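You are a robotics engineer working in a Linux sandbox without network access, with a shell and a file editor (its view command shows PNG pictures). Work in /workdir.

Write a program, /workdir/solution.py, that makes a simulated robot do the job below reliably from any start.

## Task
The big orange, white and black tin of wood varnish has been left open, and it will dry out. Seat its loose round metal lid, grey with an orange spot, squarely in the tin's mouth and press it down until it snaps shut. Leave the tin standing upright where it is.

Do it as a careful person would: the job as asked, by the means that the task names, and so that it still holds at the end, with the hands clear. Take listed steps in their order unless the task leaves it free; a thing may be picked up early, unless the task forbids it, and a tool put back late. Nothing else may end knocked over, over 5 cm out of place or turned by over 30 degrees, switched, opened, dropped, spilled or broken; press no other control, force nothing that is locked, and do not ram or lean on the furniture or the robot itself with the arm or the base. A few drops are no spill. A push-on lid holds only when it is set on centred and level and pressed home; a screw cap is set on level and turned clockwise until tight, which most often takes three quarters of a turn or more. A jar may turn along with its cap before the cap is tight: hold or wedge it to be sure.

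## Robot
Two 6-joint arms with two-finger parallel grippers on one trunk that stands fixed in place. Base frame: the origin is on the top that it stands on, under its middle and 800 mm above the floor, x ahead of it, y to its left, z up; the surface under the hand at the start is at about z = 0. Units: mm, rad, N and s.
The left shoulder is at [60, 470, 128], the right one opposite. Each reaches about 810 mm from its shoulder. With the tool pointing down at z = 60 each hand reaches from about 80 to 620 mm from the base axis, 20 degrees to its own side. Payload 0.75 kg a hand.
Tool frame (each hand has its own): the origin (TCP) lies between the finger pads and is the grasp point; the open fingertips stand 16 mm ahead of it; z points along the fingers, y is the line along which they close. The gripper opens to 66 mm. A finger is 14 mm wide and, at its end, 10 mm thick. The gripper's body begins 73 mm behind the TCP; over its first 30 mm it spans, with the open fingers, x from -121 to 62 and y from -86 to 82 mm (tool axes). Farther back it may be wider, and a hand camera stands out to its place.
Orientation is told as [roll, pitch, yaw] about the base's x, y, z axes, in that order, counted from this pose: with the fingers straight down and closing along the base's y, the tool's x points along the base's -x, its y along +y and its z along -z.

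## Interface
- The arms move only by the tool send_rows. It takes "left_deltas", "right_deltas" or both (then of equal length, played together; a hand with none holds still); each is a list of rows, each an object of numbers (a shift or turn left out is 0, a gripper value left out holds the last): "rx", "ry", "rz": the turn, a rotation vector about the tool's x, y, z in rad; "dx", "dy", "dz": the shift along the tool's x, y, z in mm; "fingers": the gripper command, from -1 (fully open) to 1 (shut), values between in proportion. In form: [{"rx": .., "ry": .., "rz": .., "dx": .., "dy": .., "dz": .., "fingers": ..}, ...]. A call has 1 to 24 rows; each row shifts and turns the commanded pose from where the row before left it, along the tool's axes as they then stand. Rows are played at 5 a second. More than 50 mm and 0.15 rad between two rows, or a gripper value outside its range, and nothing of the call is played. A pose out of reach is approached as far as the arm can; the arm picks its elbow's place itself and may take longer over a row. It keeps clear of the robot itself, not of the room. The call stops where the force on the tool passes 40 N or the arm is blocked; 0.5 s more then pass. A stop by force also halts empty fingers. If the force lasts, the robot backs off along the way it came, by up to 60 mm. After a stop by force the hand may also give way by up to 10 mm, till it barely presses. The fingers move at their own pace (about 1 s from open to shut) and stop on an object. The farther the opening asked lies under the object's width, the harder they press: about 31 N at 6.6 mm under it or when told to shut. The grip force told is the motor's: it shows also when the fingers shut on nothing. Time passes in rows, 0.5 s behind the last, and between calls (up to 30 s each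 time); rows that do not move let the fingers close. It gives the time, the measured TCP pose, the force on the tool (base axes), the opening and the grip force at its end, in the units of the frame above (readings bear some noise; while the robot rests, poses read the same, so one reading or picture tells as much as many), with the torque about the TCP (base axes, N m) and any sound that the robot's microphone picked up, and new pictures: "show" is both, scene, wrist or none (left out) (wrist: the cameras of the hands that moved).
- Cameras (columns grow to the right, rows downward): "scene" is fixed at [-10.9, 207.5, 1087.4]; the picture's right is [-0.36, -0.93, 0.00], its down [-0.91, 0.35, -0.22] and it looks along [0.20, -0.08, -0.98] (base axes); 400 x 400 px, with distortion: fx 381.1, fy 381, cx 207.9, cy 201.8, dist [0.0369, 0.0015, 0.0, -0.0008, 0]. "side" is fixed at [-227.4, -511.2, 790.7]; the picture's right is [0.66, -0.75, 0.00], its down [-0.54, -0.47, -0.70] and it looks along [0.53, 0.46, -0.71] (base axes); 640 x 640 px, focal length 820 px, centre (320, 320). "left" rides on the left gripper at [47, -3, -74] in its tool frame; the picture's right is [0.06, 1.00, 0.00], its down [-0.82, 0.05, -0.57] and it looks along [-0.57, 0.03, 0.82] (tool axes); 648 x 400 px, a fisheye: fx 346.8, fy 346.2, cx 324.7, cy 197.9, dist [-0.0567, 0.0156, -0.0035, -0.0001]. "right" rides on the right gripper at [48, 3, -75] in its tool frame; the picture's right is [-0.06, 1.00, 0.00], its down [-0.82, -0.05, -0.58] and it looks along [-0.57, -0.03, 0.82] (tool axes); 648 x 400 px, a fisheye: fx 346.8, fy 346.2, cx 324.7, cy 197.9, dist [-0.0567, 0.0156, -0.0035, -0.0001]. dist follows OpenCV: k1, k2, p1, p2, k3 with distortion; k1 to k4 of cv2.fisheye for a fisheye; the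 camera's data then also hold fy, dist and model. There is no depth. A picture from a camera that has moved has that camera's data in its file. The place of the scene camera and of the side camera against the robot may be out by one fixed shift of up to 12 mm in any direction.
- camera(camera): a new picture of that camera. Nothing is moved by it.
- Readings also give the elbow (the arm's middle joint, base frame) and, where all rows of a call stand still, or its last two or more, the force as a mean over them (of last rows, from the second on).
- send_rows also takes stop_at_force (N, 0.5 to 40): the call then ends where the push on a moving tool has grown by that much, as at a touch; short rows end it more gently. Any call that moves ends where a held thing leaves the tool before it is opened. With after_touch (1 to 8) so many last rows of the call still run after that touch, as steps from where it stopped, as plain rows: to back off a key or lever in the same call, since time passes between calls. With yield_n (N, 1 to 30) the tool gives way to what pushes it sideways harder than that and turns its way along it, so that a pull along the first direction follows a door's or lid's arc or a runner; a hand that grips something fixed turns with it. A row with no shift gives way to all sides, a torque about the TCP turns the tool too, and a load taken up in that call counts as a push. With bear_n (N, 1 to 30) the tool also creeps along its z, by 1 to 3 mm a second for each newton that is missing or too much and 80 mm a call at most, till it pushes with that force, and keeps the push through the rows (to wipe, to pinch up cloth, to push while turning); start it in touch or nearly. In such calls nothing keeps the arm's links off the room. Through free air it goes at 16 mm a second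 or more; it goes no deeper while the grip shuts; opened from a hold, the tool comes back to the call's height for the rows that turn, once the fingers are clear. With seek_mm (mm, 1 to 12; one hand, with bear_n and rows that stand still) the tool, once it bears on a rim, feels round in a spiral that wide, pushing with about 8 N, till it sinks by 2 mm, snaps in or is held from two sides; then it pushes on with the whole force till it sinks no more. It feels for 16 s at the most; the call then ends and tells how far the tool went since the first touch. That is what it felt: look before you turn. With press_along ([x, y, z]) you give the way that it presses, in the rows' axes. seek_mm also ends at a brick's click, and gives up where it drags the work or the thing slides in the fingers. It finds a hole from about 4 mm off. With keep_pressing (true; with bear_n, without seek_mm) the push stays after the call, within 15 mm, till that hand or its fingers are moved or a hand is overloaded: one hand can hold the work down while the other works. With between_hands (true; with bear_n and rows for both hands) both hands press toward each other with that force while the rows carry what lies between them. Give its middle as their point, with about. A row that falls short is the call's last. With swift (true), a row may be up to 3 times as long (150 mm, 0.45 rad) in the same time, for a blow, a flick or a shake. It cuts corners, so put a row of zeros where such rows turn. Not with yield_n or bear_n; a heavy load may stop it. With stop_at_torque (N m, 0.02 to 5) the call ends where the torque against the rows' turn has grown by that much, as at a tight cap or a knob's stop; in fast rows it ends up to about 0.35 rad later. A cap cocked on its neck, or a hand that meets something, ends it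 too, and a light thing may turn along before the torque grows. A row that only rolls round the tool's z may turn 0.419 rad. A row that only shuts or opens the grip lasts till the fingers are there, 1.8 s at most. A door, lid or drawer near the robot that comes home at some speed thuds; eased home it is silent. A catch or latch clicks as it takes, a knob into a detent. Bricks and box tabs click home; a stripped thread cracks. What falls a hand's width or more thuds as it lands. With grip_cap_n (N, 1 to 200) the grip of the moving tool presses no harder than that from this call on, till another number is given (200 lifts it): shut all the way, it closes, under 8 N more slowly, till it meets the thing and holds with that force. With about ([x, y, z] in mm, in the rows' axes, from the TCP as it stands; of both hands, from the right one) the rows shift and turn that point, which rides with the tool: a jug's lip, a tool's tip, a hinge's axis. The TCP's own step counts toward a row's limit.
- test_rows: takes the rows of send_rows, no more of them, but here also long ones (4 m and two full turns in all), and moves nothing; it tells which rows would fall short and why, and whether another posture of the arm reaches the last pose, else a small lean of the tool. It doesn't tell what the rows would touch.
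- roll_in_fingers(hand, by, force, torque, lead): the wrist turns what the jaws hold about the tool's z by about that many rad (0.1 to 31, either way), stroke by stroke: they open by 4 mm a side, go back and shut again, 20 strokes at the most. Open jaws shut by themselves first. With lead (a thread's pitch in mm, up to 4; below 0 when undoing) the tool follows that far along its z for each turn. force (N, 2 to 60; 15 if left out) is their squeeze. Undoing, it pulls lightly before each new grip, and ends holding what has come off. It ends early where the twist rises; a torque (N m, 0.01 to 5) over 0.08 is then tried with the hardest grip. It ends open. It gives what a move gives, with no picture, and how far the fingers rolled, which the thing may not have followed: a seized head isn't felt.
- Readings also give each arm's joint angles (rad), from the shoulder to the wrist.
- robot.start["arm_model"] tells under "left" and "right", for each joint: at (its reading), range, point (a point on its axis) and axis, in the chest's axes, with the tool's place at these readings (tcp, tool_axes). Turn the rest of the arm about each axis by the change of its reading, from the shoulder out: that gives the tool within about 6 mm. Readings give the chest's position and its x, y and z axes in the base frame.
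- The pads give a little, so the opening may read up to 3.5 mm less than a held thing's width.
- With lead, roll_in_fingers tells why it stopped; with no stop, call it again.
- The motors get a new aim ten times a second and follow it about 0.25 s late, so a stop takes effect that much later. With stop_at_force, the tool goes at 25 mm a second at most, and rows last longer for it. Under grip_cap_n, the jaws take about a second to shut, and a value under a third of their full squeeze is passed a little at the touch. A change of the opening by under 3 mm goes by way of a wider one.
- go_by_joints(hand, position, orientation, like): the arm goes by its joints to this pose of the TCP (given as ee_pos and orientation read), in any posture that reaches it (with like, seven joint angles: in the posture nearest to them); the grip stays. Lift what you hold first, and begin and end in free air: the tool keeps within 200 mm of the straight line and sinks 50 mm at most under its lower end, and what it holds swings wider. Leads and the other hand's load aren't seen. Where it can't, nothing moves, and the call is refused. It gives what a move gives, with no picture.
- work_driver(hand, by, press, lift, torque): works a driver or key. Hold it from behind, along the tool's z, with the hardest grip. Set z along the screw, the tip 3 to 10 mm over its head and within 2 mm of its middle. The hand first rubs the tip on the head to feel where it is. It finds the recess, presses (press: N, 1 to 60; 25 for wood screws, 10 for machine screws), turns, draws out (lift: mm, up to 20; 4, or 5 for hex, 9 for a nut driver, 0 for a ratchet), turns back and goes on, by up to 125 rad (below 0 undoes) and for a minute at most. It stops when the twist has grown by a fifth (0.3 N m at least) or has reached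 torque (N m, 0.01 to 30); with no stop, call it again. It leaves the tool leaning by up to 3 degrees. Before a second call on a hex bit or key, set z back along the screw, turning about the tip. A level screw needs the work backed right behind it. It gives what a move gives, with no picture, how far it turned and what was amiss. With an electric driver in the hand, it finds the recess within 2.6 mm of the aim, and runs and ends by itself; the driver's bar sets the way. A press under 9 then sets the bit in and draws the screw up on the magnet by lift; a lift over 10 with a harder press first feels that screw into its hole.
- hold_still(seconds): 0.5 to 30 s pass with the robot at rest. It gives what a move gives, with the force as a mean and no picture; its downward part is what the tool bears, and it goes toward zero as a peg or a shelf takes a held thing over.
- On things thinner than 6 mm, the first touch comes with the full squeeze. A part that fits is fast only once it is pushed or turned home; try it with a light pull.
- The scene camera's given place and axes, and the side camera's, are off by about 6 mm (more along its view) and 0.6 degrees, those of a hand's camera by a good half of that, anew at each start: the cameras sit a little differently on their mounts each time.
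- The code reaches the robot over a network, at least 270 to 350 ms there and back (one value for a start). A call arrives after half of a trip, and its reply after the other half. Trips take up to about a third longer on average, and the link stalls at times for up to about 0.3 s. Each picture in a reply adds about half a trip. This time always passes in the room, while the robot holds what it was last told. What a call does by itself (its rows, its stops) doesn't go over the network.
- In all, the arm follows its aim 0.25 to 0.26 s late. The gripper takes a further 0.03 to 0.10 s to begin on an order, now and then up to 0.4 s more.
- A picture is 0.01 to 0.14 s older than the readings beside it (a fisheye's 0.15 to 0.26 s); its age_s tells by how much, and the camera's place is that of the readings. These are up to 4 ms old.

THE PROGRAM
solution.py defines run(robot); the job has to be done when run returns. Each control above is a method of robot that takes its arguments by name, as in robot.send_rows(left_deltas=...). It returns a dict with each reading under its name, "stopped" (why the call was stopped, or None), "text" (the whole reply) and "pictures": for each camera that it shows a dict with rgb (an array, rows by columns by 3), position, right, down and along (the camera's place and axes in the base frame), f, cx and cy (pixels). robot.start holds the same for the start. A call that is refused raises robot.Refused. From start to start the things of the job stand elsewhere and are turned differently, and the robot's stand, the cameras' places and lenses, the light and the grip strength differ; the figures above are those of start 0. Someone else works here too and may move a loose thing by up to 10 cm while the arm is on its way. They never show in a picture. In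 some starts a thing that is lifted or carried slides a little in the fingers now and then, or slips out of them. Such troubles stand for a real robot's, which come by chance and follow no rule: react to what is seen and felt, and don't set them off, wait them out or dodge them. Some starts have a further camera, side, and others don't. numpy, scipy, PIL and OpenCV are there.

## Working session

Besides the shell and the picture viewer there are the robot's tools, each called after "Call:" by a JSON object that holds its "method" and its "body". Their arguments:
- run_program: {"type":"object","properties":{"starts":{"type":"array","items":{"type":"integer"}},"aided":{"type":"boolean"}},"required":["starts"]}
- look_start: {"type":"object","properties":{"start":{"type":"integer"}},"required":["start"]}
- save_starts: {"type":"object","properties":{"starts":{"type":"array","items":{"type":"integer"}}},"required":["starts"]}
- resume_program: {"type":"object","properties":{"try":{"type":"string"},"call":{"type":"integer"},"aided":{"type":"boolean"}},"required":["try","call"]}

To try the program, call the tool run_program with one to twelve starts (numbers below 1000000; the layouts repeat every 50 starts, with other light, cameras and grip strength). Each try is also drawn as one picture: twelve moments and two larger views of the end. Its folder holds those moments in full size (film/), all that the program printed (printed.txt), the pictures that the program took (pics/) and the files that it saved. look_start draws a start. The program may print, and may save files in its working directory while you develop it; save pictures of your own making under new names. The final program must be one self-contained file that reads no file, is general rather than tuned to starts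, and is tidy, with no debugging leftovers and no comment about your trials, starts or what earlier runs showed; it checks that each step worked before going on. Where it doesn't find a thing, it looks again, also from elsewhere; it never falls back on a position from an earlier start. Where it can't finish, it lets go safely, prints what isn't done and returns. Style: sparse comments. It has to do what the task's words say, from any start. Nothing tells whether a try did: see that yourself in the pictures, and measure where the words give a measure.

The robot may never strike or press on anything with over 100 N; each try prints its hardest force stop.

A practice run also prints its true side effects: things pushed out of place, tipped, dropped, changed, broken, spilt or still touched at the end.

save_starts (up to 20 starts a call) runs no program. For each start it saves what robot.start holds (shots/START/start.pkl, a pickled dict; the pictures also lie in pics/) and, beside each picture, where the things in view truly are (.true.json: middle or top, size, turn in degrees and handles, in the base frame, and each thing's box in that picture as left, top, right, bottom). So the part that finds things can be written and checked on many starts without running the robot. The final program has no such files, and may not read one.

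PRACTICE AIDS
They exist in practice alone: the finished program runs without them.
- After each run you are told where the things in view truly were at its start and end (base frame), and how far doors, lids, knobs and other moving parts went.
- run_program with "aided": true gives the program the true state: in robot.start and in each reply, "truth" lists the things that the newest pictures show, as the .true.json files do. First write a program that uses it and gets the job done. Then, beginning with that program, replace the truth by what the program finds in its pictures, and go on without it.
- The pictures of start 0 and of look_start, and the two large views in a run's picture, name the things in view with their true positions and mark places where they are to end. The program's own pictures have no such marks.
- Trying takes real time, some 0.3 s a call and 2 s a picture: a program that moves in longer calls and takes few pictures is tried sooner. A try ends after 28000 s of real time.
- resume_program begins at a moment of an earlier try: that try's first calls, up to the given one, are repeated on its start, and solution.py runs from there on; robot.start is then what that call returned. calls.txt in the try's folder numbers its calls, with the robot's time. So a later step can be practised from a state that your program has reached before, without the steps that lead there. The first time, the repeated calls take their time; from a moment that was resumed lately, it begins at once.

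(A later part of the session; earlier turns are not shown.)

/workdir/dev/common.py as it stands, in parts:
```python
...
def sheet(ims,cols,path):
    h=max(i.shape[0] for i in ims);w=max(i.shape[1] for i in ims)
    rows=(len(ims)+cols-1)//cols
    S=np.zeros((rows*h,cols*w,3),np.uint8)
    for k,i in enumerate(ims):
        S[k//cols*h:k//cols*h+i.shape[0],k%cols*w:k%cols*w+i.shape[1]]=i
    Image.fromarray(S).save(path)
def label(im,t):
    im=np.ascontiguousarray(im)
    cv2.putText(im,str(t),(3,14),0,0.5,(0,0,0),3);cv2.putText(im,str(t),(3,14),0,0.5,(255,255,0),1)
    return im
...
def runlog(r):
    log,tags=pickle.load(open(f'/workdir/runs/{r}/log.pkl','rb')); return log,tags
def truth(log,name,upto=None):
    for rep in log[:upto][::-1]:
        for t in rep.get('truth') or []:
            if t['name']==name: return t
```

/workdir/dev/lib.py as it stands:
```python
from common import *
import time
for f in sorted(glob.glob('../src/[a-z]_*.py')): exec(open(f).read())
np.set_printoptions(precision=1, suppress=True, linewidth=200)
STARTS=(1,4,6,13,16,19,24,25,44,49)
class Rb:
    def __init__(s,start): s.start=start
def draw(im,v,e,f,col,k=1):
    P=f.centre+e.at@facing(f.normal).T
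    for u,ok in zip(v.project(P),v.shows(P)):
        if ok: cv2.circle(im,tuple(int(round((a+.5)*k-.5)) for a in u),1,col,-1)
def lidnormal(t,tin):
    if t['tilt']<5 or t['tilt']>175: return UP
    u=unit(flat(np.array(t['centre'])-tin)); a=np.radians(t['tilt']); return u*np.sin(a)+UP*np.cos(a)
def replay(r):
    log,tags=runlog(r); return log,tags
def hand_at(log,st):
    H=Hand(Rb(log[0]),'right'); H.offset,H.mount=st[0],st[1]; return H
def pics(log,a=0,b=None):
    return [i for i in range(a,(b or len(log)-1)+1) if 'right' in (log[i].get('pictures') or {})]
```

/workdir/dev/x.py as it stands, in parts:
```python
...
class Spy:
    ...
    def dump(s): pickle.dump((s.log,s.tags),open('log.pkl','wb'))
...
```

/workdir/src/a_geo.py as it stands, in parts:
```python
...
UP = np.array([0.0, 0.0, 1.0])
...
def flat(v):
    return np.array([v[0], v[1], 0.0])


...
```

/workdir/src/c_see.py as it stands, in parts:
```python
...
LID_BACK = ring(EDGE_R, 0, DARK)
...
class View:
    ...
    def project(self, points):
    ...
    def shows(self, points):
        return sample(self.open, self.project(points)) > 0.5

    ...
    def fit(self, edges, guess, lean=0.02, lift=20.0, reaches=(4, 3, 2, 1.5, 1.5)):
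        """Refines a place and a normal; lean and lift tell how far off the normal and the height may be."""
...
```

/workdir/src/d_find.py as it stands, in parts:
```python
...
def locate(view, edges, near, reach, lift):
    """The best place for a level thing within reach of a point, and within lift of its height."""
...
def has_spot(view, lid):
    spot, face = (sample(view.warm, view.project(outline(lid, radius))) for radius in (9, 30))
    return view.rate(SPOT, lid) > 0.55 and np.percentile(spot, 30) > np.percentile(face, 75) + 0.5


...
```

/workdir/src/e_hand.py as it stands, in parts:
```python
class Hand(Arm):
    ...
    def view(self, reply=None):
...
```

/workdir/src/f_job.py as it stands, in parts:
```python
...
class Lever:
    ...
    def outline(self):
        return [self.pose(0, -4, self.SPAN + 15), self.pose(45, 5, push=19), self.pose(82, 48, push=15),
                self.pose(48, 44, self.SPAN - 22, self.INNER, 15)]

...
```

Call:
{"method": "run_program", "body": {"starts": [121,139,103,109,111,116,117,120,123,126,127,128], "aided": true}}

```text
start 121: the program ran to its end; ended at 209 s after 81 calls; force stops 0; side effects: none; picture: runs/028_start121/film.png
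truly, at the start (base frame, mm): wood varnish tin middle [86.0, -235.0, 59.0], turned -101.0 degrees; sanding block middle [425.0, 510.0, 15.0], turned -176.0 degrees; plywood offcut middle [385.0, 400.0, 5.0], turned 160.0 degrees; sponge middle [275.0, 505.0, 16.0]; battery charger plug middle [628.0, 515.0, 78.0], turned -90.0 degrees; battery charger middle [520.0, 400.0, 14.0], turned -90.0 degrees; plywood offcut middle [410.0, 345.0, 5.0], turned -145.0 degrees; beeswax block middle [275.0, 390.0, 11.0], turned -85.0 degrees; battery charger cord middle [574.0, 492.0, 11.0]; paint mixing cup middle [260.0, 285.0, 23.0], turned -180.0 degrees; lid middle [200.0, -305.0, 2.0], turned 180.0 degrees; model table middle [310.0, 175.0, 51.0], turned 172.0 degrees; teach arm fore link middle [554.0, -267.0, 90.0], turned to 0.0 degrees (shut 0.0, open 100.0); teach arm upper link middle [563.0, -242.0, 127.0], turned to -0.0 degrees (shut 0.0, open 60.0); small wooden chair middle [627.0, -681.0, 165.0], turned 174.0 degrees; teach arm hand middle [549.0, -251.0, 38.0], turned to 0.0 degrees (shut 0.0, open 110.0)
truly, at the end (base frame, mm): wood varnish tin middle [83.0, -232.0, 59.0], turned -102.0 degrees; sponge middle [275.0, 505.0, 16.0]; beeswax block middle [275.0, 390.0, 11.0], turned -85.0 degrees; plywood offcut middle [385.0, 400.0, 5.0], turned 160.0 degrees; sanding block middle [425.0, 510.0, 15.0], turned -176.0 degrees; paint mixing cup middle [260.0, 285.0, 23.0], turned -180.0 degrees; plywood offcut middle [410.0, 345.0, 5.0], turned -145.0 degrees; model table middle [310.0, 175.0, 51.0], turned 172.0 degrees; lid middle [83.0, -232.0, 119.0], turned -170.0 degrees; battery charger middle [520.0, 400.0, 14.0], turned -90.0 degrees; teach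 arm upper link middle [563.0, -242.0, 127.0], turned to -0.0 degrees (shut 0.0, open 60.0); teach arm fore link middle [554.0, -267.0, 90.0], turned to 0.0 degrees (shut 0.0, open 100.0); battery charger plug middle [628.0, 515.0, 78.0], turned -90.0 degrees; battery charger cord middle [574.0, 492.0, 11.0]; teach arm hand middle [549.0, -251.0, 38.0], turned to 0.0 degrees (shut 0.0, open 110.0); small wooden chair middle [627.0, -681.0, 165.0], turned 174.0 degrees
truly, parts that move: teach arm fore link turns from 0 (shut) to 100 (open) degrees: 0 at the start, 0 to 0 on the way, 0 at the end; teach arm upper link turns from 0 (shut) to 60 (open) degrees: -0 at the start, -0 to -0 on the way, -0 at the end; teach arm hand turns from 0 (shut) to 110 (open) degrees: 0 at the start, 0 to 0 on the way, 0 at the end; teach arm swivel turns from 0 (shut) to -45 (open) degrees: -0 at the start, -0 to -0 on the way, -0 at the end
The lid is shut, and the tin stands where it stood.
drag rais lay cent pres put_

start 139: the program ran to its end; ended at 191 s after 79 calls; force stops 0; side effects: none; picture: runs/028_start139/film.png
truly, at the start (base frame, mm): wood varnish tin middle [74.0, -250.0, 59.0], turned -56.0 degrees; sanding block middle [425.0, 510.0, 15.0], turned -176.0 degrees; plywood offcut middle [385.0, 400.0, 5.0], turned 160.0 degrees; sponge middle [275.0, 505.0, 16.0]; lid middle [200.0, -305.0, 2.0], turned 180.0 degrees; battery charger middle [520.0, 400.0, 14.0], turned -90.0 degrees; plywood offcut middle [410.0, 345.0, 5.0], turned -145.0 degrees; beeswax block middle [275.0, 390.0, 11.0], turned -85.0 degrees; battery charger plug middle [628.0, 515.0, 78.0], turned -90.0 degrees; battery charger cord middle [574.0,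 492.0, 11.0]; paint mixing cup middle [260.0, 285.0, 23.0], turned -180.0 degrees; model table middle [310.0, 175.0, 51.0], turned 172.0 degrees; teach arm fore link middle [554.0, -267.0, 90.0], turned to 0.0 degrees (shut 0.0, open 100.0); teach arm upper link middle [563.0, -242.0, 127.0], turned to -0.0 degrees (shut 0.0, open 60.0); teach arm hand middle [549.0, -251.0, 38.0], turned to 0.0 degrees (shut 0.0, open 110.0); lid of the green paint middle [270.0, -55.0, 45.0], turned 180.0 degrees
truly, at the end (base frame, mm): wood varnish tin middle [72.0, -248.0, 59.0], turned -52.0 degrees; sponge middle [275.0, 505.0, 16.0]; beeswax block middle [275.0, 390.0, 11.0], turned -85.0 degrees; plywood offcut middle [385.0, 400.0, 5.0], turned 160.0 degrees; sanding block middle [425.0, 510.0, 15.0], turned -176.0 degrees; paint mixing cup middle [260.0, 285.0, 23.0], turned -180.0 degrees; plywood offcut middle [410.0, 345.0, 5.0], turned -145.0 degrees; model table middle [310.0, 175.0, 51.0], turned 172.0 degrees; battery charger middle [520.0, 400.0, 14.0], turned -90.0 degrees; lid middle [72.0, -248.0, 119.0], turned -162.0 degrees; teach arm fore link middle [554.0, -267.0, 90.0], turned to 0.0 degrees (shut 0.0, open 100.0); teach arm upper link middle [563.0, -242.0, 127.0], turned to -0.0 degrees (shut 0.0, open 60.0); battery charger plug middle [628.0, 515.0, 78.0], turned -90.0 degrees; battery charger cord middle [574.0, 492.0, 11.0]; small wooden chair middle [627.0, -681.0, 165.0], turned 174.0 degrees; teach arm hand middle [549.0, -251.0, 38.0], turned to 0.0 degrees (shut 0.0, open 110.0)
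truly, parts that move: teach arm fore link turns from 0 (shut) to 100 (open) degrees: 0 at the start, 0 to 0 on the way, 0 at the end; teach arm upper link turns from 0 (shut) to 60 (open) degrees: -0 at the start, -0 to -0 on the way, -0 at the end; teach arm hand turns from 0 (shut) to 110 (open) degrees: 0 at the start, 0 to 0 on the way, 0 at the end; teach arm swivel turns from 0 (shut) to -45 (open) degrees: -0 at the start, -0 to -0 on the way, -0 at the end
The lid is shut, and the tin stands where it stood.
drag rais lay cent pres put_

start 103: the program ran to its end; ended at 169 s after 64 calls; force stops 0; side effects: none; picture: runs/028_start103/film.png
truly, at the start (base frame, mm): wood varnish tin middle [96.0, -159.0, 59.0], turned -33.0 degrees; plywood offcut middle [410.0, 495.0, 5.0], turned -145.0 degrees; model table middle [310.0, 325.0, 51.0], turned 172.0 degrees; plywood offcut middle [385.0, 550.0, 5.0], turned 160.0 degrees; paint mixing cup middle [260.0, 435.0, 23.0], turned -180.0 degrees; beeswax block middle [275.0, 540.0, 11.0], turned -85.0 degrees; battery charger middle [520.0, 550.0, 14.0], turned -90.0 degrees; model stool middle [480.0, 290.0, 38.0], turned -168.0 degrees; sanding block middle [425.0, 660.0, 15.0], turned -176.0 degrees; sponge middle [275.0, 655.0, 16.0]; battery charger cord middle [574.0, 642.0, 11.0]; battery charger plug middle [628.0, 665.0, 78.0], turned -90.0 degrees; charging lead middle [602.0, 310.0, 2.0]; blue art brush middle [430.0, 205.0, 5.0], turned -3.0 degrees; rinsing glass middle [265.0, 205.0, 46.0], turned 180.0 degrees; red art brush middle [425.0, 165.0, 5.0], turned 3.0 degrees
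truly, at the end (base frame, mm): wood varnish tin middle [92.0, -158.0, 59.0], turned -28.0 degrees; model table middle [310.0, 325.0, 51.0], turned 172.0 degrees; paint mixing cup middle [260.0, 435.0, 23.0], turned -180.0 degrees; beeswax block middle [275.0, 540.0, 11.0], turned -85.0 degrees; plywood offcut middle [410.0, 495.0, 5.0], turned -145.0 degrees; plywood offcut middle [385.0, 550.0, 5.0], turned 160.0 degrees; model stool middle [480.0, 290.0, 38.0], turned -168.0 degrees; small wooden chair middle [627.0, -531.0, 165.0], turned 174.0 degrees; sponge middle [275.0, 655.0, 16.0]; rinsing glass middle [265.0, 205.0, 46.0], turned 180.0 degrees; battery charger middle [520.0, 550.0, 14.0], turned -90.0 degrees; sanding block middle [425.0, 660.0, 15.0], turned -176.0 degrees; turntable plate middle [624.0, -541.0, 72.0], turned to 0.0 degrees (shut 0.0, open 90.0); lid middle [92.0, -158.0, 119.0], turned 129.0 degrees; blue art brush middle [430.0, 205.0, 5.0], turned -3.0 degrees; red art brush middle [425.0, 165.0, 5.0], turned 3.0 degrees
truly, parts that move: turntable plate turns from 0 (shut) to 90 (open) degrees: 0 at the start, 0 to 0 on the way, 0 at the end; teach arm fore link turns from 0 (shut) to 100 (open) degrees: 0 at the start, 0 to 0 on the way, 0 at the end; teach arm upper link turns from 0 (shut) to 60 (open) degrees: -0 at the start, -0 to -0 on the way, -0 at the end; teach arm hand turns from 0 (shut) to 110 (open) degrees: 0 at the start, 0 to 0 on the way, 0 at the end; teach arm swivel turns from 0 (shut) to -45 (open) degrees: -0 at the start, -0 to -0 on the way, -0 at the end
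The lid is shut, and the tin stands where it stood.
rais lay cent pres put_

start 109: the program ran to its end; ended at 271 s after 70 calls; force stops 0; side effects: none; picture: runs/028_start109/film.png
truly, at the start (base frame, mm): wood varnish tin middle [166.0, -93.0, 59.0], turned 70.0 degrees; plywood offcut middle [410.0, 495.0, 5.0], turned -145.0 degrees; model table middle [310.0, 325.0, 51.0], turned 172.0 degrees; plywood offcut middle [385.0, 550.0, 5.0], turned 160.0 degrees; paint mixing cup middle [260.0, 435.0, 23.0], turned 180.0 degrees; beeswax block middle [275.0, 540.0, 11.0], turned -85.0 degrees; battery charger middle [520.0, 550.0, 14.0], turned -90.0 degrees; model stool middle [480.0, 290.0, 38.0], turned -168.0 degrees; sanding block middle [425.0, 660.0, 15.0], turned -176.0 degrees; sponge middle [275.0, 655.0, 16.0]; charging lead middle [603.0, 310.0, 2.0]; blue art brush middle [430.0, 205.0, 5.0], turned -3.0 degrees; rinsing glass middle [265.0, 205.0, 46.0], turned 180.0 degrees; lid middle [242.0, -209.0, 2.0], turned -105.0 degrees; red art brush middle [425.0, 165.0, 5.0], turned 3.0 degrees; teach arm upper link middle [563.0, -92.0, 127.0], turned to -0.0 degrees (shut 0.0, open 60.0)
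truly, at the end (base frame, mm): wood varnish tin middle [166.0, -93.0, 59.0], turned 70.0 degrees; model table middle [310.0, 325.0, 51.0], turned 172.0 degrees; paint mixing cup middle [260.0, 435.0, 23.0], turned 180.0 degrees; beeswax block middle [275.0, 540.0, 11.0], turned -85.0 degrees; plywood offcut middle [410.0, 495.0, 5.0], turned -145.0 degrees; plywood offcut middle [385.0, 550.0, 5.0], turned 160.0 degrees; model stool middle [480.0, 290.0, 38.0], turned -168.0 degrees; sponge middle [275.0, 655.0, 16.0]; small wooden chair middle [627.0, -531.0, 165.0], turned 174.0 degrees; rinsing glass middle [265.0, 205.0, 46.0], turned 180.0 degrees; battery charger middle [520.0, 550.0, 14.0], turned -90.0 degrees; sanding block middle [425.0, 660.0, 15.0], turned -176.0 degrees; lid middle [198.0, -202.0, 2.0], turned -114.0 degrees; turntable plate middle [623.0, -541.0, 72.0], turned to 0.0 degrees (shut 0.0, open 90.0); blue art brush middle [430.0, 205.0, 5.0], turned -3.0 degrees; red art brush middle [425.0, 165.0, 5.0], turned 3.0 degrees
truly, parts that move: teach arm upper link turns from 0 (shut) to 60 (open) degrees: -0 at the start, -0 to -0 on the way, -0 at the end; teach arm fore link turns from 0 (shut) to 100 (open) degrees: 0 at the start, 0 to 0 on the way, 0 at the end; turntable plate turns from 0 (shut) to 90 (open) degrees: 0 at the start, 0 to 0 on the way, 0 at the end; teach arm hand turns from 0 (shut) to 110 (open) degrees: 0 at the start, 0 to 0 on the way, 0 at the end
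Setback: the lid isn't where it was
Setback: the lid isn't where it was
Setback: the lid isn't where it was
Setback: the lid isn't where it was
Setback: the lid isn't where it was
Setback: the lid isn't where it was
Setback: the lid isn't where it was
Setback: the lid isn't where it was
Not done: the lid is not shut on the tin.
drag rais rais rais rais rais rais rais rais

start 111: the program ran to its end; ended at 260 s after 67 calls; force stops 0; side effects: none; picture: runs/028_start111/film.png
truly, at the start (base frame, mm): wood varnish tin middle [162.0, -110.0, 59.0], turned -70.0 degrees; plywood offcut middle [410.0, 495.0, 5.0], turned -145.0 degrees; model table middle [310.0, 325.0, 51.0], turned 172.0 degrees; plywood offcut middle [385.0, 550.0, 5.0], turned 160.0 degrees; paint mixing cup middle [260.0, 435.0, 23.0], turned 180.0 degrees; beeswax block middle [275.0, 540.0, 11.0], turned -85.0 degrees; battery charger middle [520.0, 550.0, 14.0], turned -90.0 degrees; model stool middle [480.0, 290.0, 38.0], turned -168.0 degrees; sanding block middle [425.0, 660.0, 15.0], turned -176.0 degrees; sponge middle [275.0, 655.0, 16.0]; battery charger plug middle [628.0, 665.0, 78.0], turned -90.0 degrees; charging lead middle [603.0, 310.0, 2.0]; blue art brush middle [430.0, 205.0, 5.0], turned -3.0 degrees; rinsing glass middle [265.0, 205.0, 46.0], turned 180.0 degrees; small wooden chair middle [627.0, -531.0, 165.0], turned 174.0 degrees; red art brush middle [425.0, 165.0, 5.0], turned 3.0 degrees
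truly, at the end (base frame, mm): wood varnish tin middle [162.0, -110.0, 59.0], turned -70.0 degrees; model table middle [310.0, 325.0, 51.0], turned 172.0 degrees; paint mixing cup middle [260.0, 435.0, 23.0], turned 180.0 degrees; beeswax block middle [275.0, 540.0, 11.0], turned -85.0 degrees; plywood offcut middle [410.0, 495.0, 5.0], turned -145.0 degrees; plywood offcut middle [385.0, 550.0, 5.0], turned 160.0 degrees; model stool middle [480.0, 290.0, 38.0], turned -168.0 degrees; small wooden chair middle [627.0, -531.0, 165.0], turned 174.0 degrees; sponge middle [275.0, 655.0, 16.0]; rinsing glass middle [265.0, 205.0, 46.0], turned 180.0 degrees; battery charger middle [520.0, 550.0, 14.0], turned -90.0 degrees; sanding block middle [425.0, 660.0, 15.0], turned -176.0 degrees; turntable plate middle [623.0, -541.0, 72.0], turned to 0.0 degrees (shut 0.0, open 90.0); lid middle [229.0, -200.0, 2.0], turned -116.0 degrees; blue art brush middle [430.0, 205.0, 5.0], turned -3.0 degrees; red art brush middle [425.0, 165.0, 5.0], turned 3.0 degrees
truly, parts that move: turntable plate turns from 0 (shut) to 90 (open) degrees: 0 at the start, 0 to 0 on the way, 0 at the end; teach arm fore link turns from 0 (shut) to 100 (open) degrees: 0 at the start, 0 to 0 on the way, 0 at the end; teach arm upper link turns from 0 (shut) to 60 (open) degrees: -0 at the start, -0 to -0 on the way, -0 at the end; teach arm hand turns from 0 (shut) to 110 (open) degrees: 0 at the start, 0 to 0 on the way, 0 at the end; teach arm swivel turns from 0 (shut) to -45 (open) degrees: -0 at the start, -0 to -0 on the way, -0 at the end
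Setback: the lid isn't where it was
Setback: the lid isn't where it was
Setback: the lid isn't where it was
Setback: the lid isn't where it was
Setback: the lid isn't where it was
Setback: the lid isn't where it was
Setback: the lid isn't where it was
Setback: the lid isn't where it was
Not done: the lid is not shut on the tin.
drag rais rais rais rais rais rais rais rais

start 116: the program ran to its end; ended at 222 s after 79 calls; force stops 0; side effects: none; picture: runs/028_start116/film.png
truly, at the start (base frame, mm): wood varnish tin middle [145.0, -128.0, 59.0], turned -155.0 degrees; model table middle [310.0, 325.0, 51.0], turned 172.0 degrees; plywood offcut middle [410.0, 495.0, 5.0], turned -145.0 degrees; plywood offcut middle [385.0, 550.0, 5.0], turned 160.0 degrees; paint mixing cup middle [260.0, 435.0, 23.0], turned 180.0 degrees; model stool middle [480.0, 290.0, 38.0], turned -168.0 degrees; beeswax block middle [275.0, 540.0, 11.0], turned -85.0 degrees; battery charger middle [520.0, 550.0, 14.0], turned -90.0 degrees; lid middle [260.0, -211.0, 2.0], turned -68.0 degrees; sanding block middle [425.0, 660.0, 15.0], turned -176.0 degrees; sponge middle [275.0, 655.0, 16.0]; battery charger plug middle [628.0, 665.0, 78.0], turned -90.0 degrees; battery charger cord middle [574.0, 642.0, 11.0]; charging lead middle [603.0, 310.0, 2.0]; blue art brush middle [430.0, 205.0, 5.0], turned -3.0 degrees; rinsing glass middle [265.0, 205.0, 46.0], turned 180.0 degrees
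truly, at the end (base frame, mm): wood varnish tin middle [150.0, -131.0, 59.0], turned -153.0 degrees; model table middle [310.0, 325.0, 51.0], turned 172.0 degrees; paint mixing cup middle [260.0, 435.0, 23.0], turned 180.0 degrees; beeswax block middle [275.0, 540.0, 11.0], turned -85.0 degrees; plywood offcut middle [410.0, 495.0, 5.0], turned -145.0 degrees; plywood offcut middle [385.0, 550.0, 5.0], turned 160.0 degrees; model stool middle [480.0, 290.0, 38.0], turned -168.0 degrees; sponge middle [275.0, 655.0, 16.0]; small wooden chair middle [627.0, -531.0, 165.0], turned 174.0 degrees; rinsing glass middle [265.0, 205.0, 46.0], turned 180.0 degrees; battery charger middle [520.0, 550.0, 14.0], turned -90.0 degrees; sanding block middle [425.0, 660.0, 15.0], turned -176.0 degrees; lid middle [150.0, -131.0, 119.0], turned -2.0 degrees; turntable plate middle [623.0, -541.0, 72.0], turned to 0.0 degrees (shut 0.0, open 90.0); blue art brush middle [430.0, 205.0, 5.0], turned -3.0 degrees; red art brush middle [425.0, 165.0, 5.0], turned 3.0 degrees
truly, parts that move: turntable plate turns from 0 (shut) to 90 (open) degrees: 0 at the start, 0 to 0 on the way, 0 at the end; teach arm fore link turns from 0 (shut) to 100 (open) degrees: 0 at the start, 0 to 0 on the way, 0 at the end; teach arm upper link turns from 0 (shut) to 60 (open) degrees: -0 at the start, -0 to -0 on the way, -0 at the end; teach arm hand turns from 0 (shut) to 110 (open) degrees: 0 at the start, 0 to 0 on the way, 0 at the end; teach arm swivel turns from 0 (shut) to -45 (open) degrees: -0 at the start, -0 to -0 on the way, -0 at the end
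The lid is shut, and the tin stands where it stood.
drag rais lay cent pres put_

start 117: the program ran to its end; ended at 186 s after 70 calls; force stops 0; side effects: none; picture: runs/028_start117/film.png
truly, at the start (base frame, mm): wood varnish tin middle [128.0, -110.0, 59.0], turned 141.0 degrees; plywood offcut middle [410.0, 445.0, 5.0], turned -145.0 degrees; plywood offcut middle [385.0, 500.0, 5.0], turned 160.0 degrees; battery charger middle [520.0, 500.0, 14.0], turned -90.0 degrees; beeswax block middle [275.0, 490.0, 11.0], turned -85.0 degrees; model table middle [310.0, 275.0, 51.0], turned 172.0 degrees; sanding block middle [425.0, 610.0, 15.0], turned -176.0 degrees; paint mixing cup middle [260.0, 385.0, 23.0], turned 180.0 degrees; sponge middle [275.0, 605.0, 16.0]; model stool middle [480.0, 240.0, 38.0], turned -168.0 degrees; battery charger plug middle [628.0, 615.0, 78.0], turned -90.0 degrees; battery charger cord middle [574.0, 592.0, 11.0]; lid middle [200.0, -205.0, 2.0], turned 180.0 degrees; teach arm fore link middle [554.0, -168.0, 90.0], turned to 0.0 degrees (shut 0.0, open 100.0); teach arm upper link middle [563.0, -142.0, 127.0], turned to -0.0 degrees (shut 0.0, open 60.0); red wrist wire middle [540.0, -156.0, 48.0]
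truly, at the end (base frame, mm): wood varnish tin middle [125.0, -113.0, 59.0], turned 140.0 degrees; model table middle [310.0, 275.0, 51.0], turned 172.0 degrees; paint mixing cup middle [260.0, 385.0, 23.0], turned 180.0 degrees; beeswax block middle [275.0, 490.0, 11.0], turned -85.0 degrees; plywood offcut middle [385.0, 500.0, 5.0], turned 160.0 degrees; plywood offcut middle [410.0, 445.0, 5.0], turned -145.0 degrees; sponge middle [275.0, 605.0, 16.0]; sanding block middle [425.0, 610.0, 15.0], turned -176.0 degrees; battery charger middle [520.0, 500.0, 14.0], turned -90.0 degrees; model stool middle [480.0, 240.0, 38.0], turned -168.0 degrees; small wooden chair middle [627.0, -581.0, 165.0], turned 174.0 degrees; rinsing glass middle [265.0, 155.0, 46.0], turned 180.0 degrees; turntable plate middle [623.0, -591.0, 72.0], turned to 0.0 degrees (shut 0.0, open 90.0); lid middle [125.0, -113.0, 119.0], turned 178.0 degrees; battery charger plug middle [628.0, 615.0, 78.0], turned -90.0 degrees; battery charger cord middle [574.0, 592.0, 11.0]
truly, parts that move: teach arm fore link turns from 0 (shut) to 100 (open) degrees: 0 at the start, 0 to 0 on the way, 0 at the end; teach arm upper link turns from 0 (shut) to 60 (open) degrees: -0 at the start, -0 to -0 on the way, -0 at the end; teach arm hand turns from 0 (shut) to 110 (open) degrees: 0 at the start, 0 to 0 on the way, 0 at the end; turntable plate turns from 0 (shut) to 90 (open) degrees: 0 at the start, 0 to 0 on the way, 0 at the end
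The lid is shut, and the tin stands where it stood.
rais lay cent pres put_

start 120: the program ran to its end; ended at 178 s after 59 calls; force stops 0; side effects: none; picture: runs/028_start120/film.png
truly, at the start (base frame, mm): wood varnish tin middle [141.0, -183.0, 59.0], turned 177.0 degrees; model table middle [310.0, 375.0, 51.0], turned 172.0 degrees; model stool middle [480.0, 340.0, 38.0], turned -168.0 degrees; plywood offcut middle [410.0, 545.0, 5.0], turned -145.0 degrees; paint mixing cup middle [260.0, 485.0, 23.0], turned 180.0 degrees; plywood offcut middle [385.0, 600.0, 5.0], turned 160.0 degrees; beeswax block middle [275.0, 590.0, 11.0], turned -85.0 degrees; battery charger middle [520.0, 600.0, 14.0], turned -90.0 degrees; lid middle [188.0, -118.0, 45.0], turned 163.0 degrees; blue art brush middle [430.0, 255.0, 5.0], turned -3.0 degrees; rinsing glass middle [265.0, 255.0, 46.0], turned 180.0 degrees; sanding block middle [425.0, 710.0, 15.0], turned -176.0 degrees; charging lead middle [603.0, 360.0, 2.0]; sponge middle [275.0, 705.0, 16.0]; red art brush middle [425.0, 215.0, 5.0], turned 3.0 degrees; battery charger plug middle [628.0, 715.0, 78.0], turned -90.0 degrees
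truly, at the end (base frame, mm): wood varnish tin middle [136.0, -179.0, 59.0], turned 179.0 degrees; model table middle [310.0, 375.0, 51.0], turned 172.0 degrees; paint mixing cup middle [260.0, 485.0, 23.0], turned 180.0 degrees; model stool middle [480.0, 340.0, 38.0], turned -168.0 degrees; beeswax block middle [275.0, 590.0, 11.0], turned -85.0 degrees; plywood offcut middle [410.0, 545.0, 5.0], turned -145.0 degrees; rinsing glass middle [265.0, 255.0, 46.0], turned 180.0 degrees; plywood offcut middle [385.0, 600.0, 5.0], turned 160.0 degrees; small wooden chair middle [627.0, -481.0, 165.0], turned 174.0 degrees; lid middle [136.0, -179.0, 119.0], turned -151.0 degrees; blue art brush middle [430.0, 255.0, 5.0], turned -3.0 degrees; sponge middle [275.0, 705.0, 16.0]; turntable plate middle [623.0, -491.0, 72.0], turned to 0.0 degrees (shut 0.0, open 90.0); battery charger middle [520.0, 600.0, 14.0], turned -90.0 degrees; lid of the green paint middle [270.0, 145.0, 45.0], turned 180.0 degrees; lid of the blue paint middle [350.0, 145.0, 45.0], turned 180.0 degrees
truly, parts that move: turntable plate turns from 0 (shut) to 90 (open) degrees: 0 at the start, 0 to 0 on the way, 0 at the end; teach arm fore link turns from 0 (shut) to 100 (open) degrees: 0 at the start, 0 to 0 on the way, 0 at the end; teach arm upper link turns from 0 (shut) to 60 (open) degrees: -0 at the start, -0 to -0 on the way, -0 at the end; teach arm hand turns from 0 (shut) to 110 (open) degrees: 0 at the start, 0 to 0 on the way, 0 at the end
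The lid is shut, and the tin stands where it stood.
take lay cent pres

start 123: the program ran to its end; ended at 200 s after 77 calls; force stops 0; side effects: none; picture: runs/028_start123/film.png
truly, at the start (base frame, mm): wood varnish tin middle [133.0, -91.0, 59.0], turned -79.0 degrees; model table middle [310.0, 375.0, 51.0], turned 172.0 degrees; model stool middle [480.0, 340.0, 38.0], turned -168.0 degrees; plywood offcut middle [410.0, 545.0, 5.0], turned -145.0 degrees; paint mixing cup middle [260.0, 485.0, 23.0], turned 180.0 degrees; small wooden chair middle [627.0, -481.0, 165.0], turned 174.0 degrees; plywood offcut middle [385.0, 600.0, 5.0], turned 160.0 degrees; beeswax block middle [275.0, 590.0, 11.0], turned -85.0 degrees; battery charger middle [520.0, 600.0, 14.0], turned -90.0 degrees; turntable plate middle [623.0, -491.0, 72.0], turned to 0.0 degrees (shut 0.0, open 90.0); rinsing glass middle [265.0, 255.0, 46.0], turned 180.0 degrees; blue art brush middle [430.0, 255.0, 5.0], turned -3.0 degrees; sanding block middle [425.0, 710.0, 15.0], turned -176.0 degrees; charging lead middle [603.0, 360.0, 2.0]; sponge middle [275.0, 705.0, 16.0]; red art brush middle [425.0, 215.0, 5.0], turned 3.0 degrees
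truly, at the end (base frame, mm): wood varnish tin middle [133.0, -92.0, 59.0], turned -80.0 degrees; model table middle [310.0, 375.0, 51.0], turned 172.0 degrees; paint mixing cup middle [260.0, 485.0, 23.0], turned 180.0 degrees; model stool middle [480.0, 340.0, 38.0], turned -168.0 degrees; beeswax block middle [275.0, 590.0, 11.0], turned -85.0 degrees; plywood offcut middle [410.0, 545.0, 5.0], turned -145.0 degrees; rinsing glass middle [265.0, 255.0, 46.0], turned 180.0 degrees; plywood offcut middle [385.0, 600.0, 5.0], turned 160.0 degrees; small wooden chair middle [627.0, -481.0, 165.0], turned 174.0 degrees; blue art brush middle [430.0, 255.0, 5.0], turned -3.0 degrees; sponge middle [275.0, 705.0, 16.0]; turntable plate middle [623.0, -491.0, 72.0], turned to 0.0 degrees (shut 0.0, open 90.0); battery charger middle [520.0, 600.0, 14.0], turned -90.0 degrees; lid of the green paint middle [270.0, 145.0, 45.0], turned 180.0 degrees; lid of the blue paint middle [350.0, 145.0, 45.0], turned 180.0 degrees; red art brush middle [425.0, 215.0, 5.0], turned 3.0 degrees
truly, parts that move: turntable plate turns from 0 (shut) to 90 (open) degrees: 0 at the start, 0 to 0 on the way, 0 at the end; teach arm fore link turns from 0 (shut) to 100 (open) degrees: 0 at the start, 0 to 0 on the way, 0 at the end; teach arm upper link turns from 0 (shut) to 60 (open) degrees: -0 at the start, -0 to -0 on the way, -0 at the end; teach arm hand turns from 0 (shut) to 110 (open) degrees: 0 at the start, 0 to 0 on the way, 0 at the end; teach arm swivel turns from 0 (shut) to -45 (open) degrees: -0 at the start, -0 to -0 on the way, -0 at the end
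The lid is shut, and the tin stands where it stood.
drag rais lay cent pres put_

start 126: the program ran to its end; ended at 239 s after 104 calls; force stops 0; side effects: none; picture: runs/028_start126/film.png
truly, at the start (base frame, mm): wood varnish tin middle [79.0, -235.0, 59.0], turned -81.0 degrees; sanding block middle [425.0, 510.0, 15.0], turned -176.0 degrees; plywood offcut middle [385.0, 400.0, 5.0], turned 160.0 degrees; sponge middle [275.0, 505.0, 16.0]; battery charger middle [520.0, 400.0, 14.0], turned -90.0 degrees; plywood offcut middle [410.0, 345.0, 5.0], turned -145.0 degrees; lid middle [200.0, -305.0, 2.0], turned 180.0 degrees; battery charger plug middle [628.0, 515.0, 78.0], turned -90.0 degrees; beeswax block middle [275.0, 390.0, 11.0], turned -85.0 degrees; teach arm upper link middle [563.0, -242.0, 127.0], turned to -0.0 degrees (shut 0.0, open 60.0); teach arm fore link middle [554.0, -268.0, 90.0], turned to 0.0 degrees (shut 0.0, open 100.0); battery charger cord middle [574.0, 492.0, 11.0]; paint mixing cup middle [260.0, 285.0, 23.0], turned 180.0 degrees; teach arm hand middle [549.0, -251.0, 38.0], turned to 0.0 degrees (shut 0.0, open 110.0); teach arm swivel middle [587.0, -217.0, 85.0], turned to -0.0 degrees (shut 0.0, open -45.0); lid of the blue paint middle [350.0, -55.0, 45.0], turned 180.0 degrees
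truly, at the end (base frame, mm): wood varnish tin middle [75.0, -233.0, 59.0], turned -80.0 degrees; sponge middle [275.0, 505.0, 16.0]; beeswax block middle [275.0, 390.0, 11.0], turned -85.0 degrees; plywood offcut middle [385.0, 400.0, 5.0], turned 160.0 degrees; sanding block middle [425.0, 510.0, 15.0], turned -176.0 degrees; paint mixing cup middle [260.0, 285.0, 23.0], turned 180.0 degrees; plywood offcut middle [410.0, 345.0, 5.0], turned -145.0 degrees; model table middle [310.0, 175.0, 51.0], turned 172.0 degrees; teach arm upper link middle [563.0, -242.0, 127.0], turned to -0.0 degrees (shut 0.0, open 60.0); battery charger middle [520.0, 400.0, 14.0], turned -90.0 degrees; teach arm fore link middle [554.0, -268.0, 90.0], turned to 0.0 degrees (shut 0.0, open 100.0); lid middle [75.0, -233.0, 119.0], turned -157.0 degrees; battery charger plug middle [628.0, 515.0, 78.0], turned -90.0 degrees; battery charger cord middle [574.0, 492.0, 11.0]; small wooden chair middle [627.0, -681.0, 165.0], turned 174.0 degrees; teach arm hand middle [549.0, -251.0, 38.0], turned to 0.0 degrees (shut 0.0, open 110.0)
truly, parts that move: teach arm upper link turns from 0 (shut) to 60 (open) degrees: -0 at the start, -0 to -0 on the way, -0 at the end; teach arm fore link turns from 0 (shut) to 100 (open) degrees: 0 at the start, 0 to 0 on the way, 0 at the end; teach arm hand turns from 0 (shut) to 110 (open) degrees: 0 at the start, 0 to 0 on the way, 0 at the end; teach arm swivel turns from 0 (shut) to -45 (open) degrees: -0 at the start, -0 to -0 on the way, -0 at the end
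The lid is shut, and the tin stands where it stood.
drag drag rais lay cent pres put_

start 127: the program ran to its end; ended at 183 s after 72 calls; force stops 0; side effects: none; picture: runs/028_start127/film.png
truly, at the start (base frame, mm): wood varnish tin middle [169.0, -52.0, 59.0], turned -113.0 degrees; model table middle [310.0, 325.0, 51.0], turned 172.0 degrees; plywood offcut middle [410.0, 495.0, 5.0], turned -145.0 degrees; plywood offcut middle [385.0, 550.0, 5.0], turned 160.0 degrees; paint mixing cup middle [260.0, 435.0, 23.0], turned 180.0 degrees; model stool middle [480.0, 290.0, 38.0], turned -168.0 degrees; battery charger middle [520.0, 550.0, 14.0], turned -90.0 degrees; beeswax block middle [275.0, 540.0, 11.0], turned -85.0 degrees; sanding block middle [425.0, 660.0, 15.0], turned -176.0 degrees; sponge middle [275.0, 655.0, 16.0]; lid middle [200.0, -155.0, 2.0], turned 180.0 degrees; grey elbow wire middle [555.0, -106.0, 146.0]; red elbow wire middle [557.0, -102.0, 147.0]; green elbow wire middle [557.0, -101.0, 142.0]; teach arm fore link middle [554.0, -118.0, 90.0], turned to 0.0 degrees (shut 0.0, open 100.0); teach arm upper link middle [563.0, -92.0, 127.0], turned to -0.0 degrees (shut 0.0, open 60.0)
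truly, at the end (base frame, mm): wood varnish tin middle [166.0, -50.0, 59.0], turned -108.0 degrees; model table middle [310.0, 325.0, 51.0], turned 172.0 degrees; paint mixing cup middle [260.0, 435.0, 23.0], turned 180.0 degrees; beeswax block middle [275.0, 540.0, 11.0], turned -85.0 degrees; plywood offcut middle [410.0, 495.0, 5.0], turned -145.0 degrees; plywood offcut middle [385.0, 550.0, 5.0], turned 160.0 degrees; model stool middle [480.0, 290.0, 38.0], turned -168.0 degrees; sponge middle [275.0, 655.0, 16.0]; small wooden chair middle [627.0, -531.0, 165.0], turned 174.0 degrees; rinsing glass middle [265.0, 205.0, 46.0], turned 180.0 degrees; battery charger middle [520.0, 550.0, 14.0], turned -90.0 degrees; sanding block middle [425.0, 660.0, 15.0], turned -176.0 degrees; turntable plate middle [623.0, -541.0, 72.0], turned to 0.0 degrees (shut 0.0, open 90.0); blue art brush middle [430.0, 205.0, 5.0], turned -3.0 degrees; red art brush middle [425.0, 165.0, 5.0], turned 3.0 degrees; lid of the green paint middle [270.0, 95.0, 45.0], turned 180.0 degrees
truly, parts that move: teach arm fore link turns from 0 (shut) to 100 (open) degrees: 0 at the start, 0 to 0 on the way, 0 at the end; teach arm upper link turns from 0 (shut) to 60 (open) degrees: -0 at the start, -0 to -0 on the way, -0 at the end; turntable plate turns from 0 (shut) to 90 (open) degrees: 0 at the start, 0 to 0 on the way, 0 at the end; teach arm hand turns from 0 (shut) to 110 (open) degrees: 0 at the start, 0 to 0 on the way, 0 at the end
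The lid is shut, and the tin stands where it stood.
rais lay cent pres put_

start 128: the program ran to its end; ended at 177 s after 66 calls; force stops 0; side effects: none; picture: runs/028_start128/film.png
truly, at the start (base frame, mm): wood varnish tin middle [103.0, -172.0, 59.0], turned 146.0 degrees; plywood offcut middle [410.0, 445.0, 5.0], turned -145.0 degrees; plywood offcut middle [385.0, 500.0, 5.0], turned 160.0 degrees; model table middle [310.0, 275.0, 51.0], turned 172.0 degrees; battery charger middle [520.0, 500.0, 14.0], turned -90.0 degrees; beeswax block middle [275.0, 490.0, 11.0], turned -85.0 degrees; sanding block middle [425.0, 610.0, 15.0], turned -176.0 degrees; paint mixing cup middle [260.0, 385.0, 23.0], turned -180.0 degrees; sponge middle [275.0, 605.0, 16.0]; battery charger plug middle [628.0, 615.0, 78.0], turned -90.0 degrees; model stool middle [480.0, 240.0, 38.0], turned -168.0 degrees; battery charger cord middle [574.0, 592.0, 11.0]; lid middle [206.0, -207.0, 2.0], turned -180.0 degrees; red elbow wire middle [557.0, -152.0, 147.0]; green elbow wire middle [557.0, -150.0, 142.0]; small wooden chair middle [627.0, -581.0, 165.0], turned 174.0 degrees
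truly, at the end (base frame, mm): wood varnish tin middle [104.0, -173.0, 59.0], turned 153.0 degrees; model table middle [310.0, 275.0, 51.0], turned 172.0 degrees; paint mixing cup middle [260.0, 385.0, 23.0], turned -180.0 degrees; beeswax block middle [275.0, 490.0, 11.0], turned -85.0 degrees; plywood offcut middle [385.0, 500.0, 5.0], turned 160.0 degrees; plywood offcut middle [410.0, 445.0, 5.0], turned -145.0 degrees; sponge middle [275.0, 605.0, 16.0]; sanding block middle [425.0, 610.0, 15.0], turned -176.0 degrees; battery charger middle [520.0, 500.0, 14.0], turned -90.0 degrees; small wooden chair middle [627.0, -581.0, 165.0], turned 174.0 degrees; model stool middle [480.0, 240.0, 38.0], turned -168.0 degrees; lid middle [104.0, -173.0, 119.0], turned 152.0 degrees; rinsing glass middle [265.0, 155.0, 46.0], turned 180.0 degrees; turntable plate middle [624.0, -591.0, 72.0], turned to 0.0 degrees (shut 0.0, open 90.0); red elbow wire middle [557.0, -152.0, 147.0]; green elbow wire middle [557.0, -150.0, 142.0]
truly, parts that move: teach arm fore link turns from 0 (shut) to 100 (open) degrees: 0 at the start, 0 to 0 on the way, 0 at the end; teach arm upper link turns from 0 (shut) to 60 (open) degrees: -0 at the start, -0 to -0 on the way, -0 at the end; turntable plate turns from 0 (shut) to 90 (open) degrees: 0 at the start, 0 to 0 on the way, 0 at the end; teach arm hand turns from 0 (shut) to 110 (open) degrees: 0 at the start, 0 to 0 on the way, 0 at the end
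The lid is shut, and the tin stands where it stood.
rais lay cent pres put_
```

```bash
cd /workdir/dev; head -12 ../runs/028_start109/stages.txt; head -12 ../runs/028_start111/stages.txt; cat > lc.py <<'EOF'
from lib import *
import sys
# lc.py run:call ...: close looks at a flat lid
ims=[]
for a in sys.argv[1:]:
    r,i=a.split(':'); i=int(i); log,tags=runlog(r)
    t=[t for t in tags if t[1]<=i<=t[2]][0]; H=hand_at(log,t[3]); v=H.view(log[i]); mine=t[3][2]
    L=truth(log,'lid',i+1); T=flat(truth(log,'wood varnish tin',i+1)['centre'])
    near=flat(np.array(L['centre'])-T+mine)+UP*3
    im=log[i]['pictures']['right']['rgb'].copy(); im[v.open<.5]//=2
    f=v.fit(LID_BACK,locate(v,LID_BACK,near,20,12),0.02,3)
    draw(im,v,f.edges,f,(255,0,255),1)
    print(a,f.centre-near,'%.2f'%f.score,'shown %.2f'%v.shows(outline(f,25)).mean(),'spot',has_spot(v,f))
    ims.append(label(im,a))
sheet(ims,2,'v.png')
EOF
grep -n "def runlog" -A12 common.py
```

```text
prepare 7 off [ 0.  -0.1 -0.4 -2.5 -1.4  0.8]
survey 10 B [  72.7 -115.8    3. ] t1 home [ 2.1 -1.3] | [  76. -116.    2.] t180
look_close 12 fix [-0.6  2.  -2.1] 0.80
drag 20 
survey 23 B [  29.7 -108.2    3. ] t0 home [ 2.1 -1.9] | [  32. -109.    2.] t180
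look_close 25 
raise_flat 25 open 47.3
survey 29 B [  29.4 -108.3    3. ] t0 home [ 2.  -1.8] | [  32. -109.    2.] t180
look_close 31 
raise_flat 31 open 47.0
survey 35 B [  29.4 -108.3    3. ] t0 home [ 2.2 -1.8] | [  32. -109.    2.] t180
look_close 37 
prepare 7 off [ 0.  -0.6 -0.3  2.4  0.3 -0.8]
survey 10 B [  79.3 -111.4    3. ] t0 home [-0.3 -1. ] | [  78. -113.    2.] t180
look_close 12 fix [ 2.1  1.4 -6. ] 0.88
drag 17 
survey 20 B [ 67.5 -88.2   3. ] t0 home [-0.5 -0.7] | [ 67. -90.   2.] t180
look_close 22 
raise_flat 22 open 48.0
survey 26 B [ 66.8 -87.5   3. ] t0 home [-0.  -0.8] | [ 67. -90.   2.] t180
look_close 28 
raise_flat 28 open 47.7
survey 32 B [ 66.8 -87.4   3. ] t0 home [-0.2 -0.8] | [ 67. -90.   2.] t180
look_close 34 
45:def runlog(r):
46-    log,tags=pickle.load(open(f'/workdir/runs/{r}/log.pkl','rb')); return log,tags
47-def truth(log,name,upto=None):
48-    for rep in log[:upto][::-1]:
49-        for t in rep.get('truth') or []:
50-            if t['name']==name: return t
```

```bash
cd /workdir/dev; rm -f v.png; python3 lc.py 028_start109:25 028_start111:22 028_start109:12 028_start111:12
```

```text
028_start109:25 [1.4 1.1 1.9] 0.67 shown 0.81 spot False
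028_start111:22 [7.4 3.2 4.1] 0.58 shown 0.60 spot False
028_start109:12 [-3.9  2.3 -2. ] 0.80 shown 1.00 spot False
028_start111:12 [ 3.5  3.  -6. ] 0.88 shown 1.00 spot False
```

View /workdir/dev/v.png

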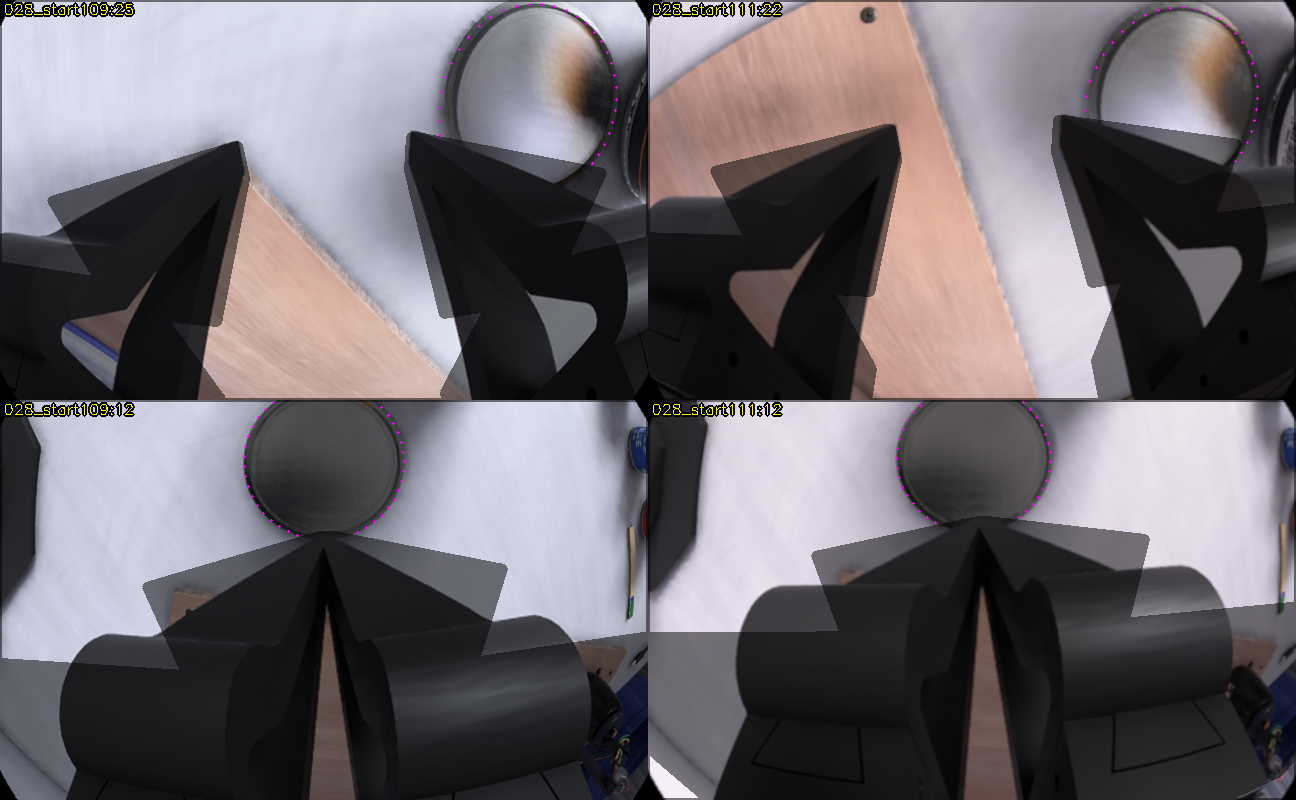

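```bash
cd /workdir/dev; rm -f v.png; cat > lb.py <<'EOF'
from lib import *
import sys
# all wrist pictures that show an upside-down flat lid
data=[]
for r in sorted(glob.glob('../runs/02[3-9]*')+glob.glob('../runs/03*')):
    r=r.split('/')[-1]
    try: log,tags=runlog(r)
    except Exception: continue
    for t in tags:
        if t[0] not in('survey','look_close') or t[3][2] is None: continue
        for i in pics(log,t[1],t[2]):
            L=truth(log,'lid',i+1); T=truth(log,'wood varnish tin',i+1)
            if not L or not T or L['tilt']<175 or L['centre'][2]>10: continue
            if any(x['name']=='lid' for x in log[i].get('truth') or []):
                H=hand_at(log,t[3]); v=H.view(log[i]); near=flat(np.array(L['centre'])-flat(T['centre'])+t[3][2])+UP*3
                data.append((r,i,t[0],v,near,t[3][2],log[i]['pictures']['right']['rgb']))
pickle.dump([(d[0],d[1],d[2],d[3].__dict__,*d[4:]) for d in data],open('back.pkl','wb'))
print(len(data),sum(d[2]=='look_close' for d in data))
ims=[]; seen=set()
for r,i,k,v,near,tin,rgb in data:
    if (r,k,round(near[0]/5)) in seen: continue
    seen.add((r,k,round(near[0]/5)))
    g=np.arange(-72,72,.66); X,Y=np.meshgrid(g,g); uv=v.project(near+np.stack([X,-Y,0*X],-1)).astype(np.float32)
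    im=cv2.remap(rgb,uv,None,cv2.INTER_CUBIC); ims.append(label(im,'%s %s %d'%(r[-3:],k[:4],i)))
print(len(ims)); sheet(ims[:30],6,'v.png')
EOF
python3 lb.py
```

```text
52 26
24
```

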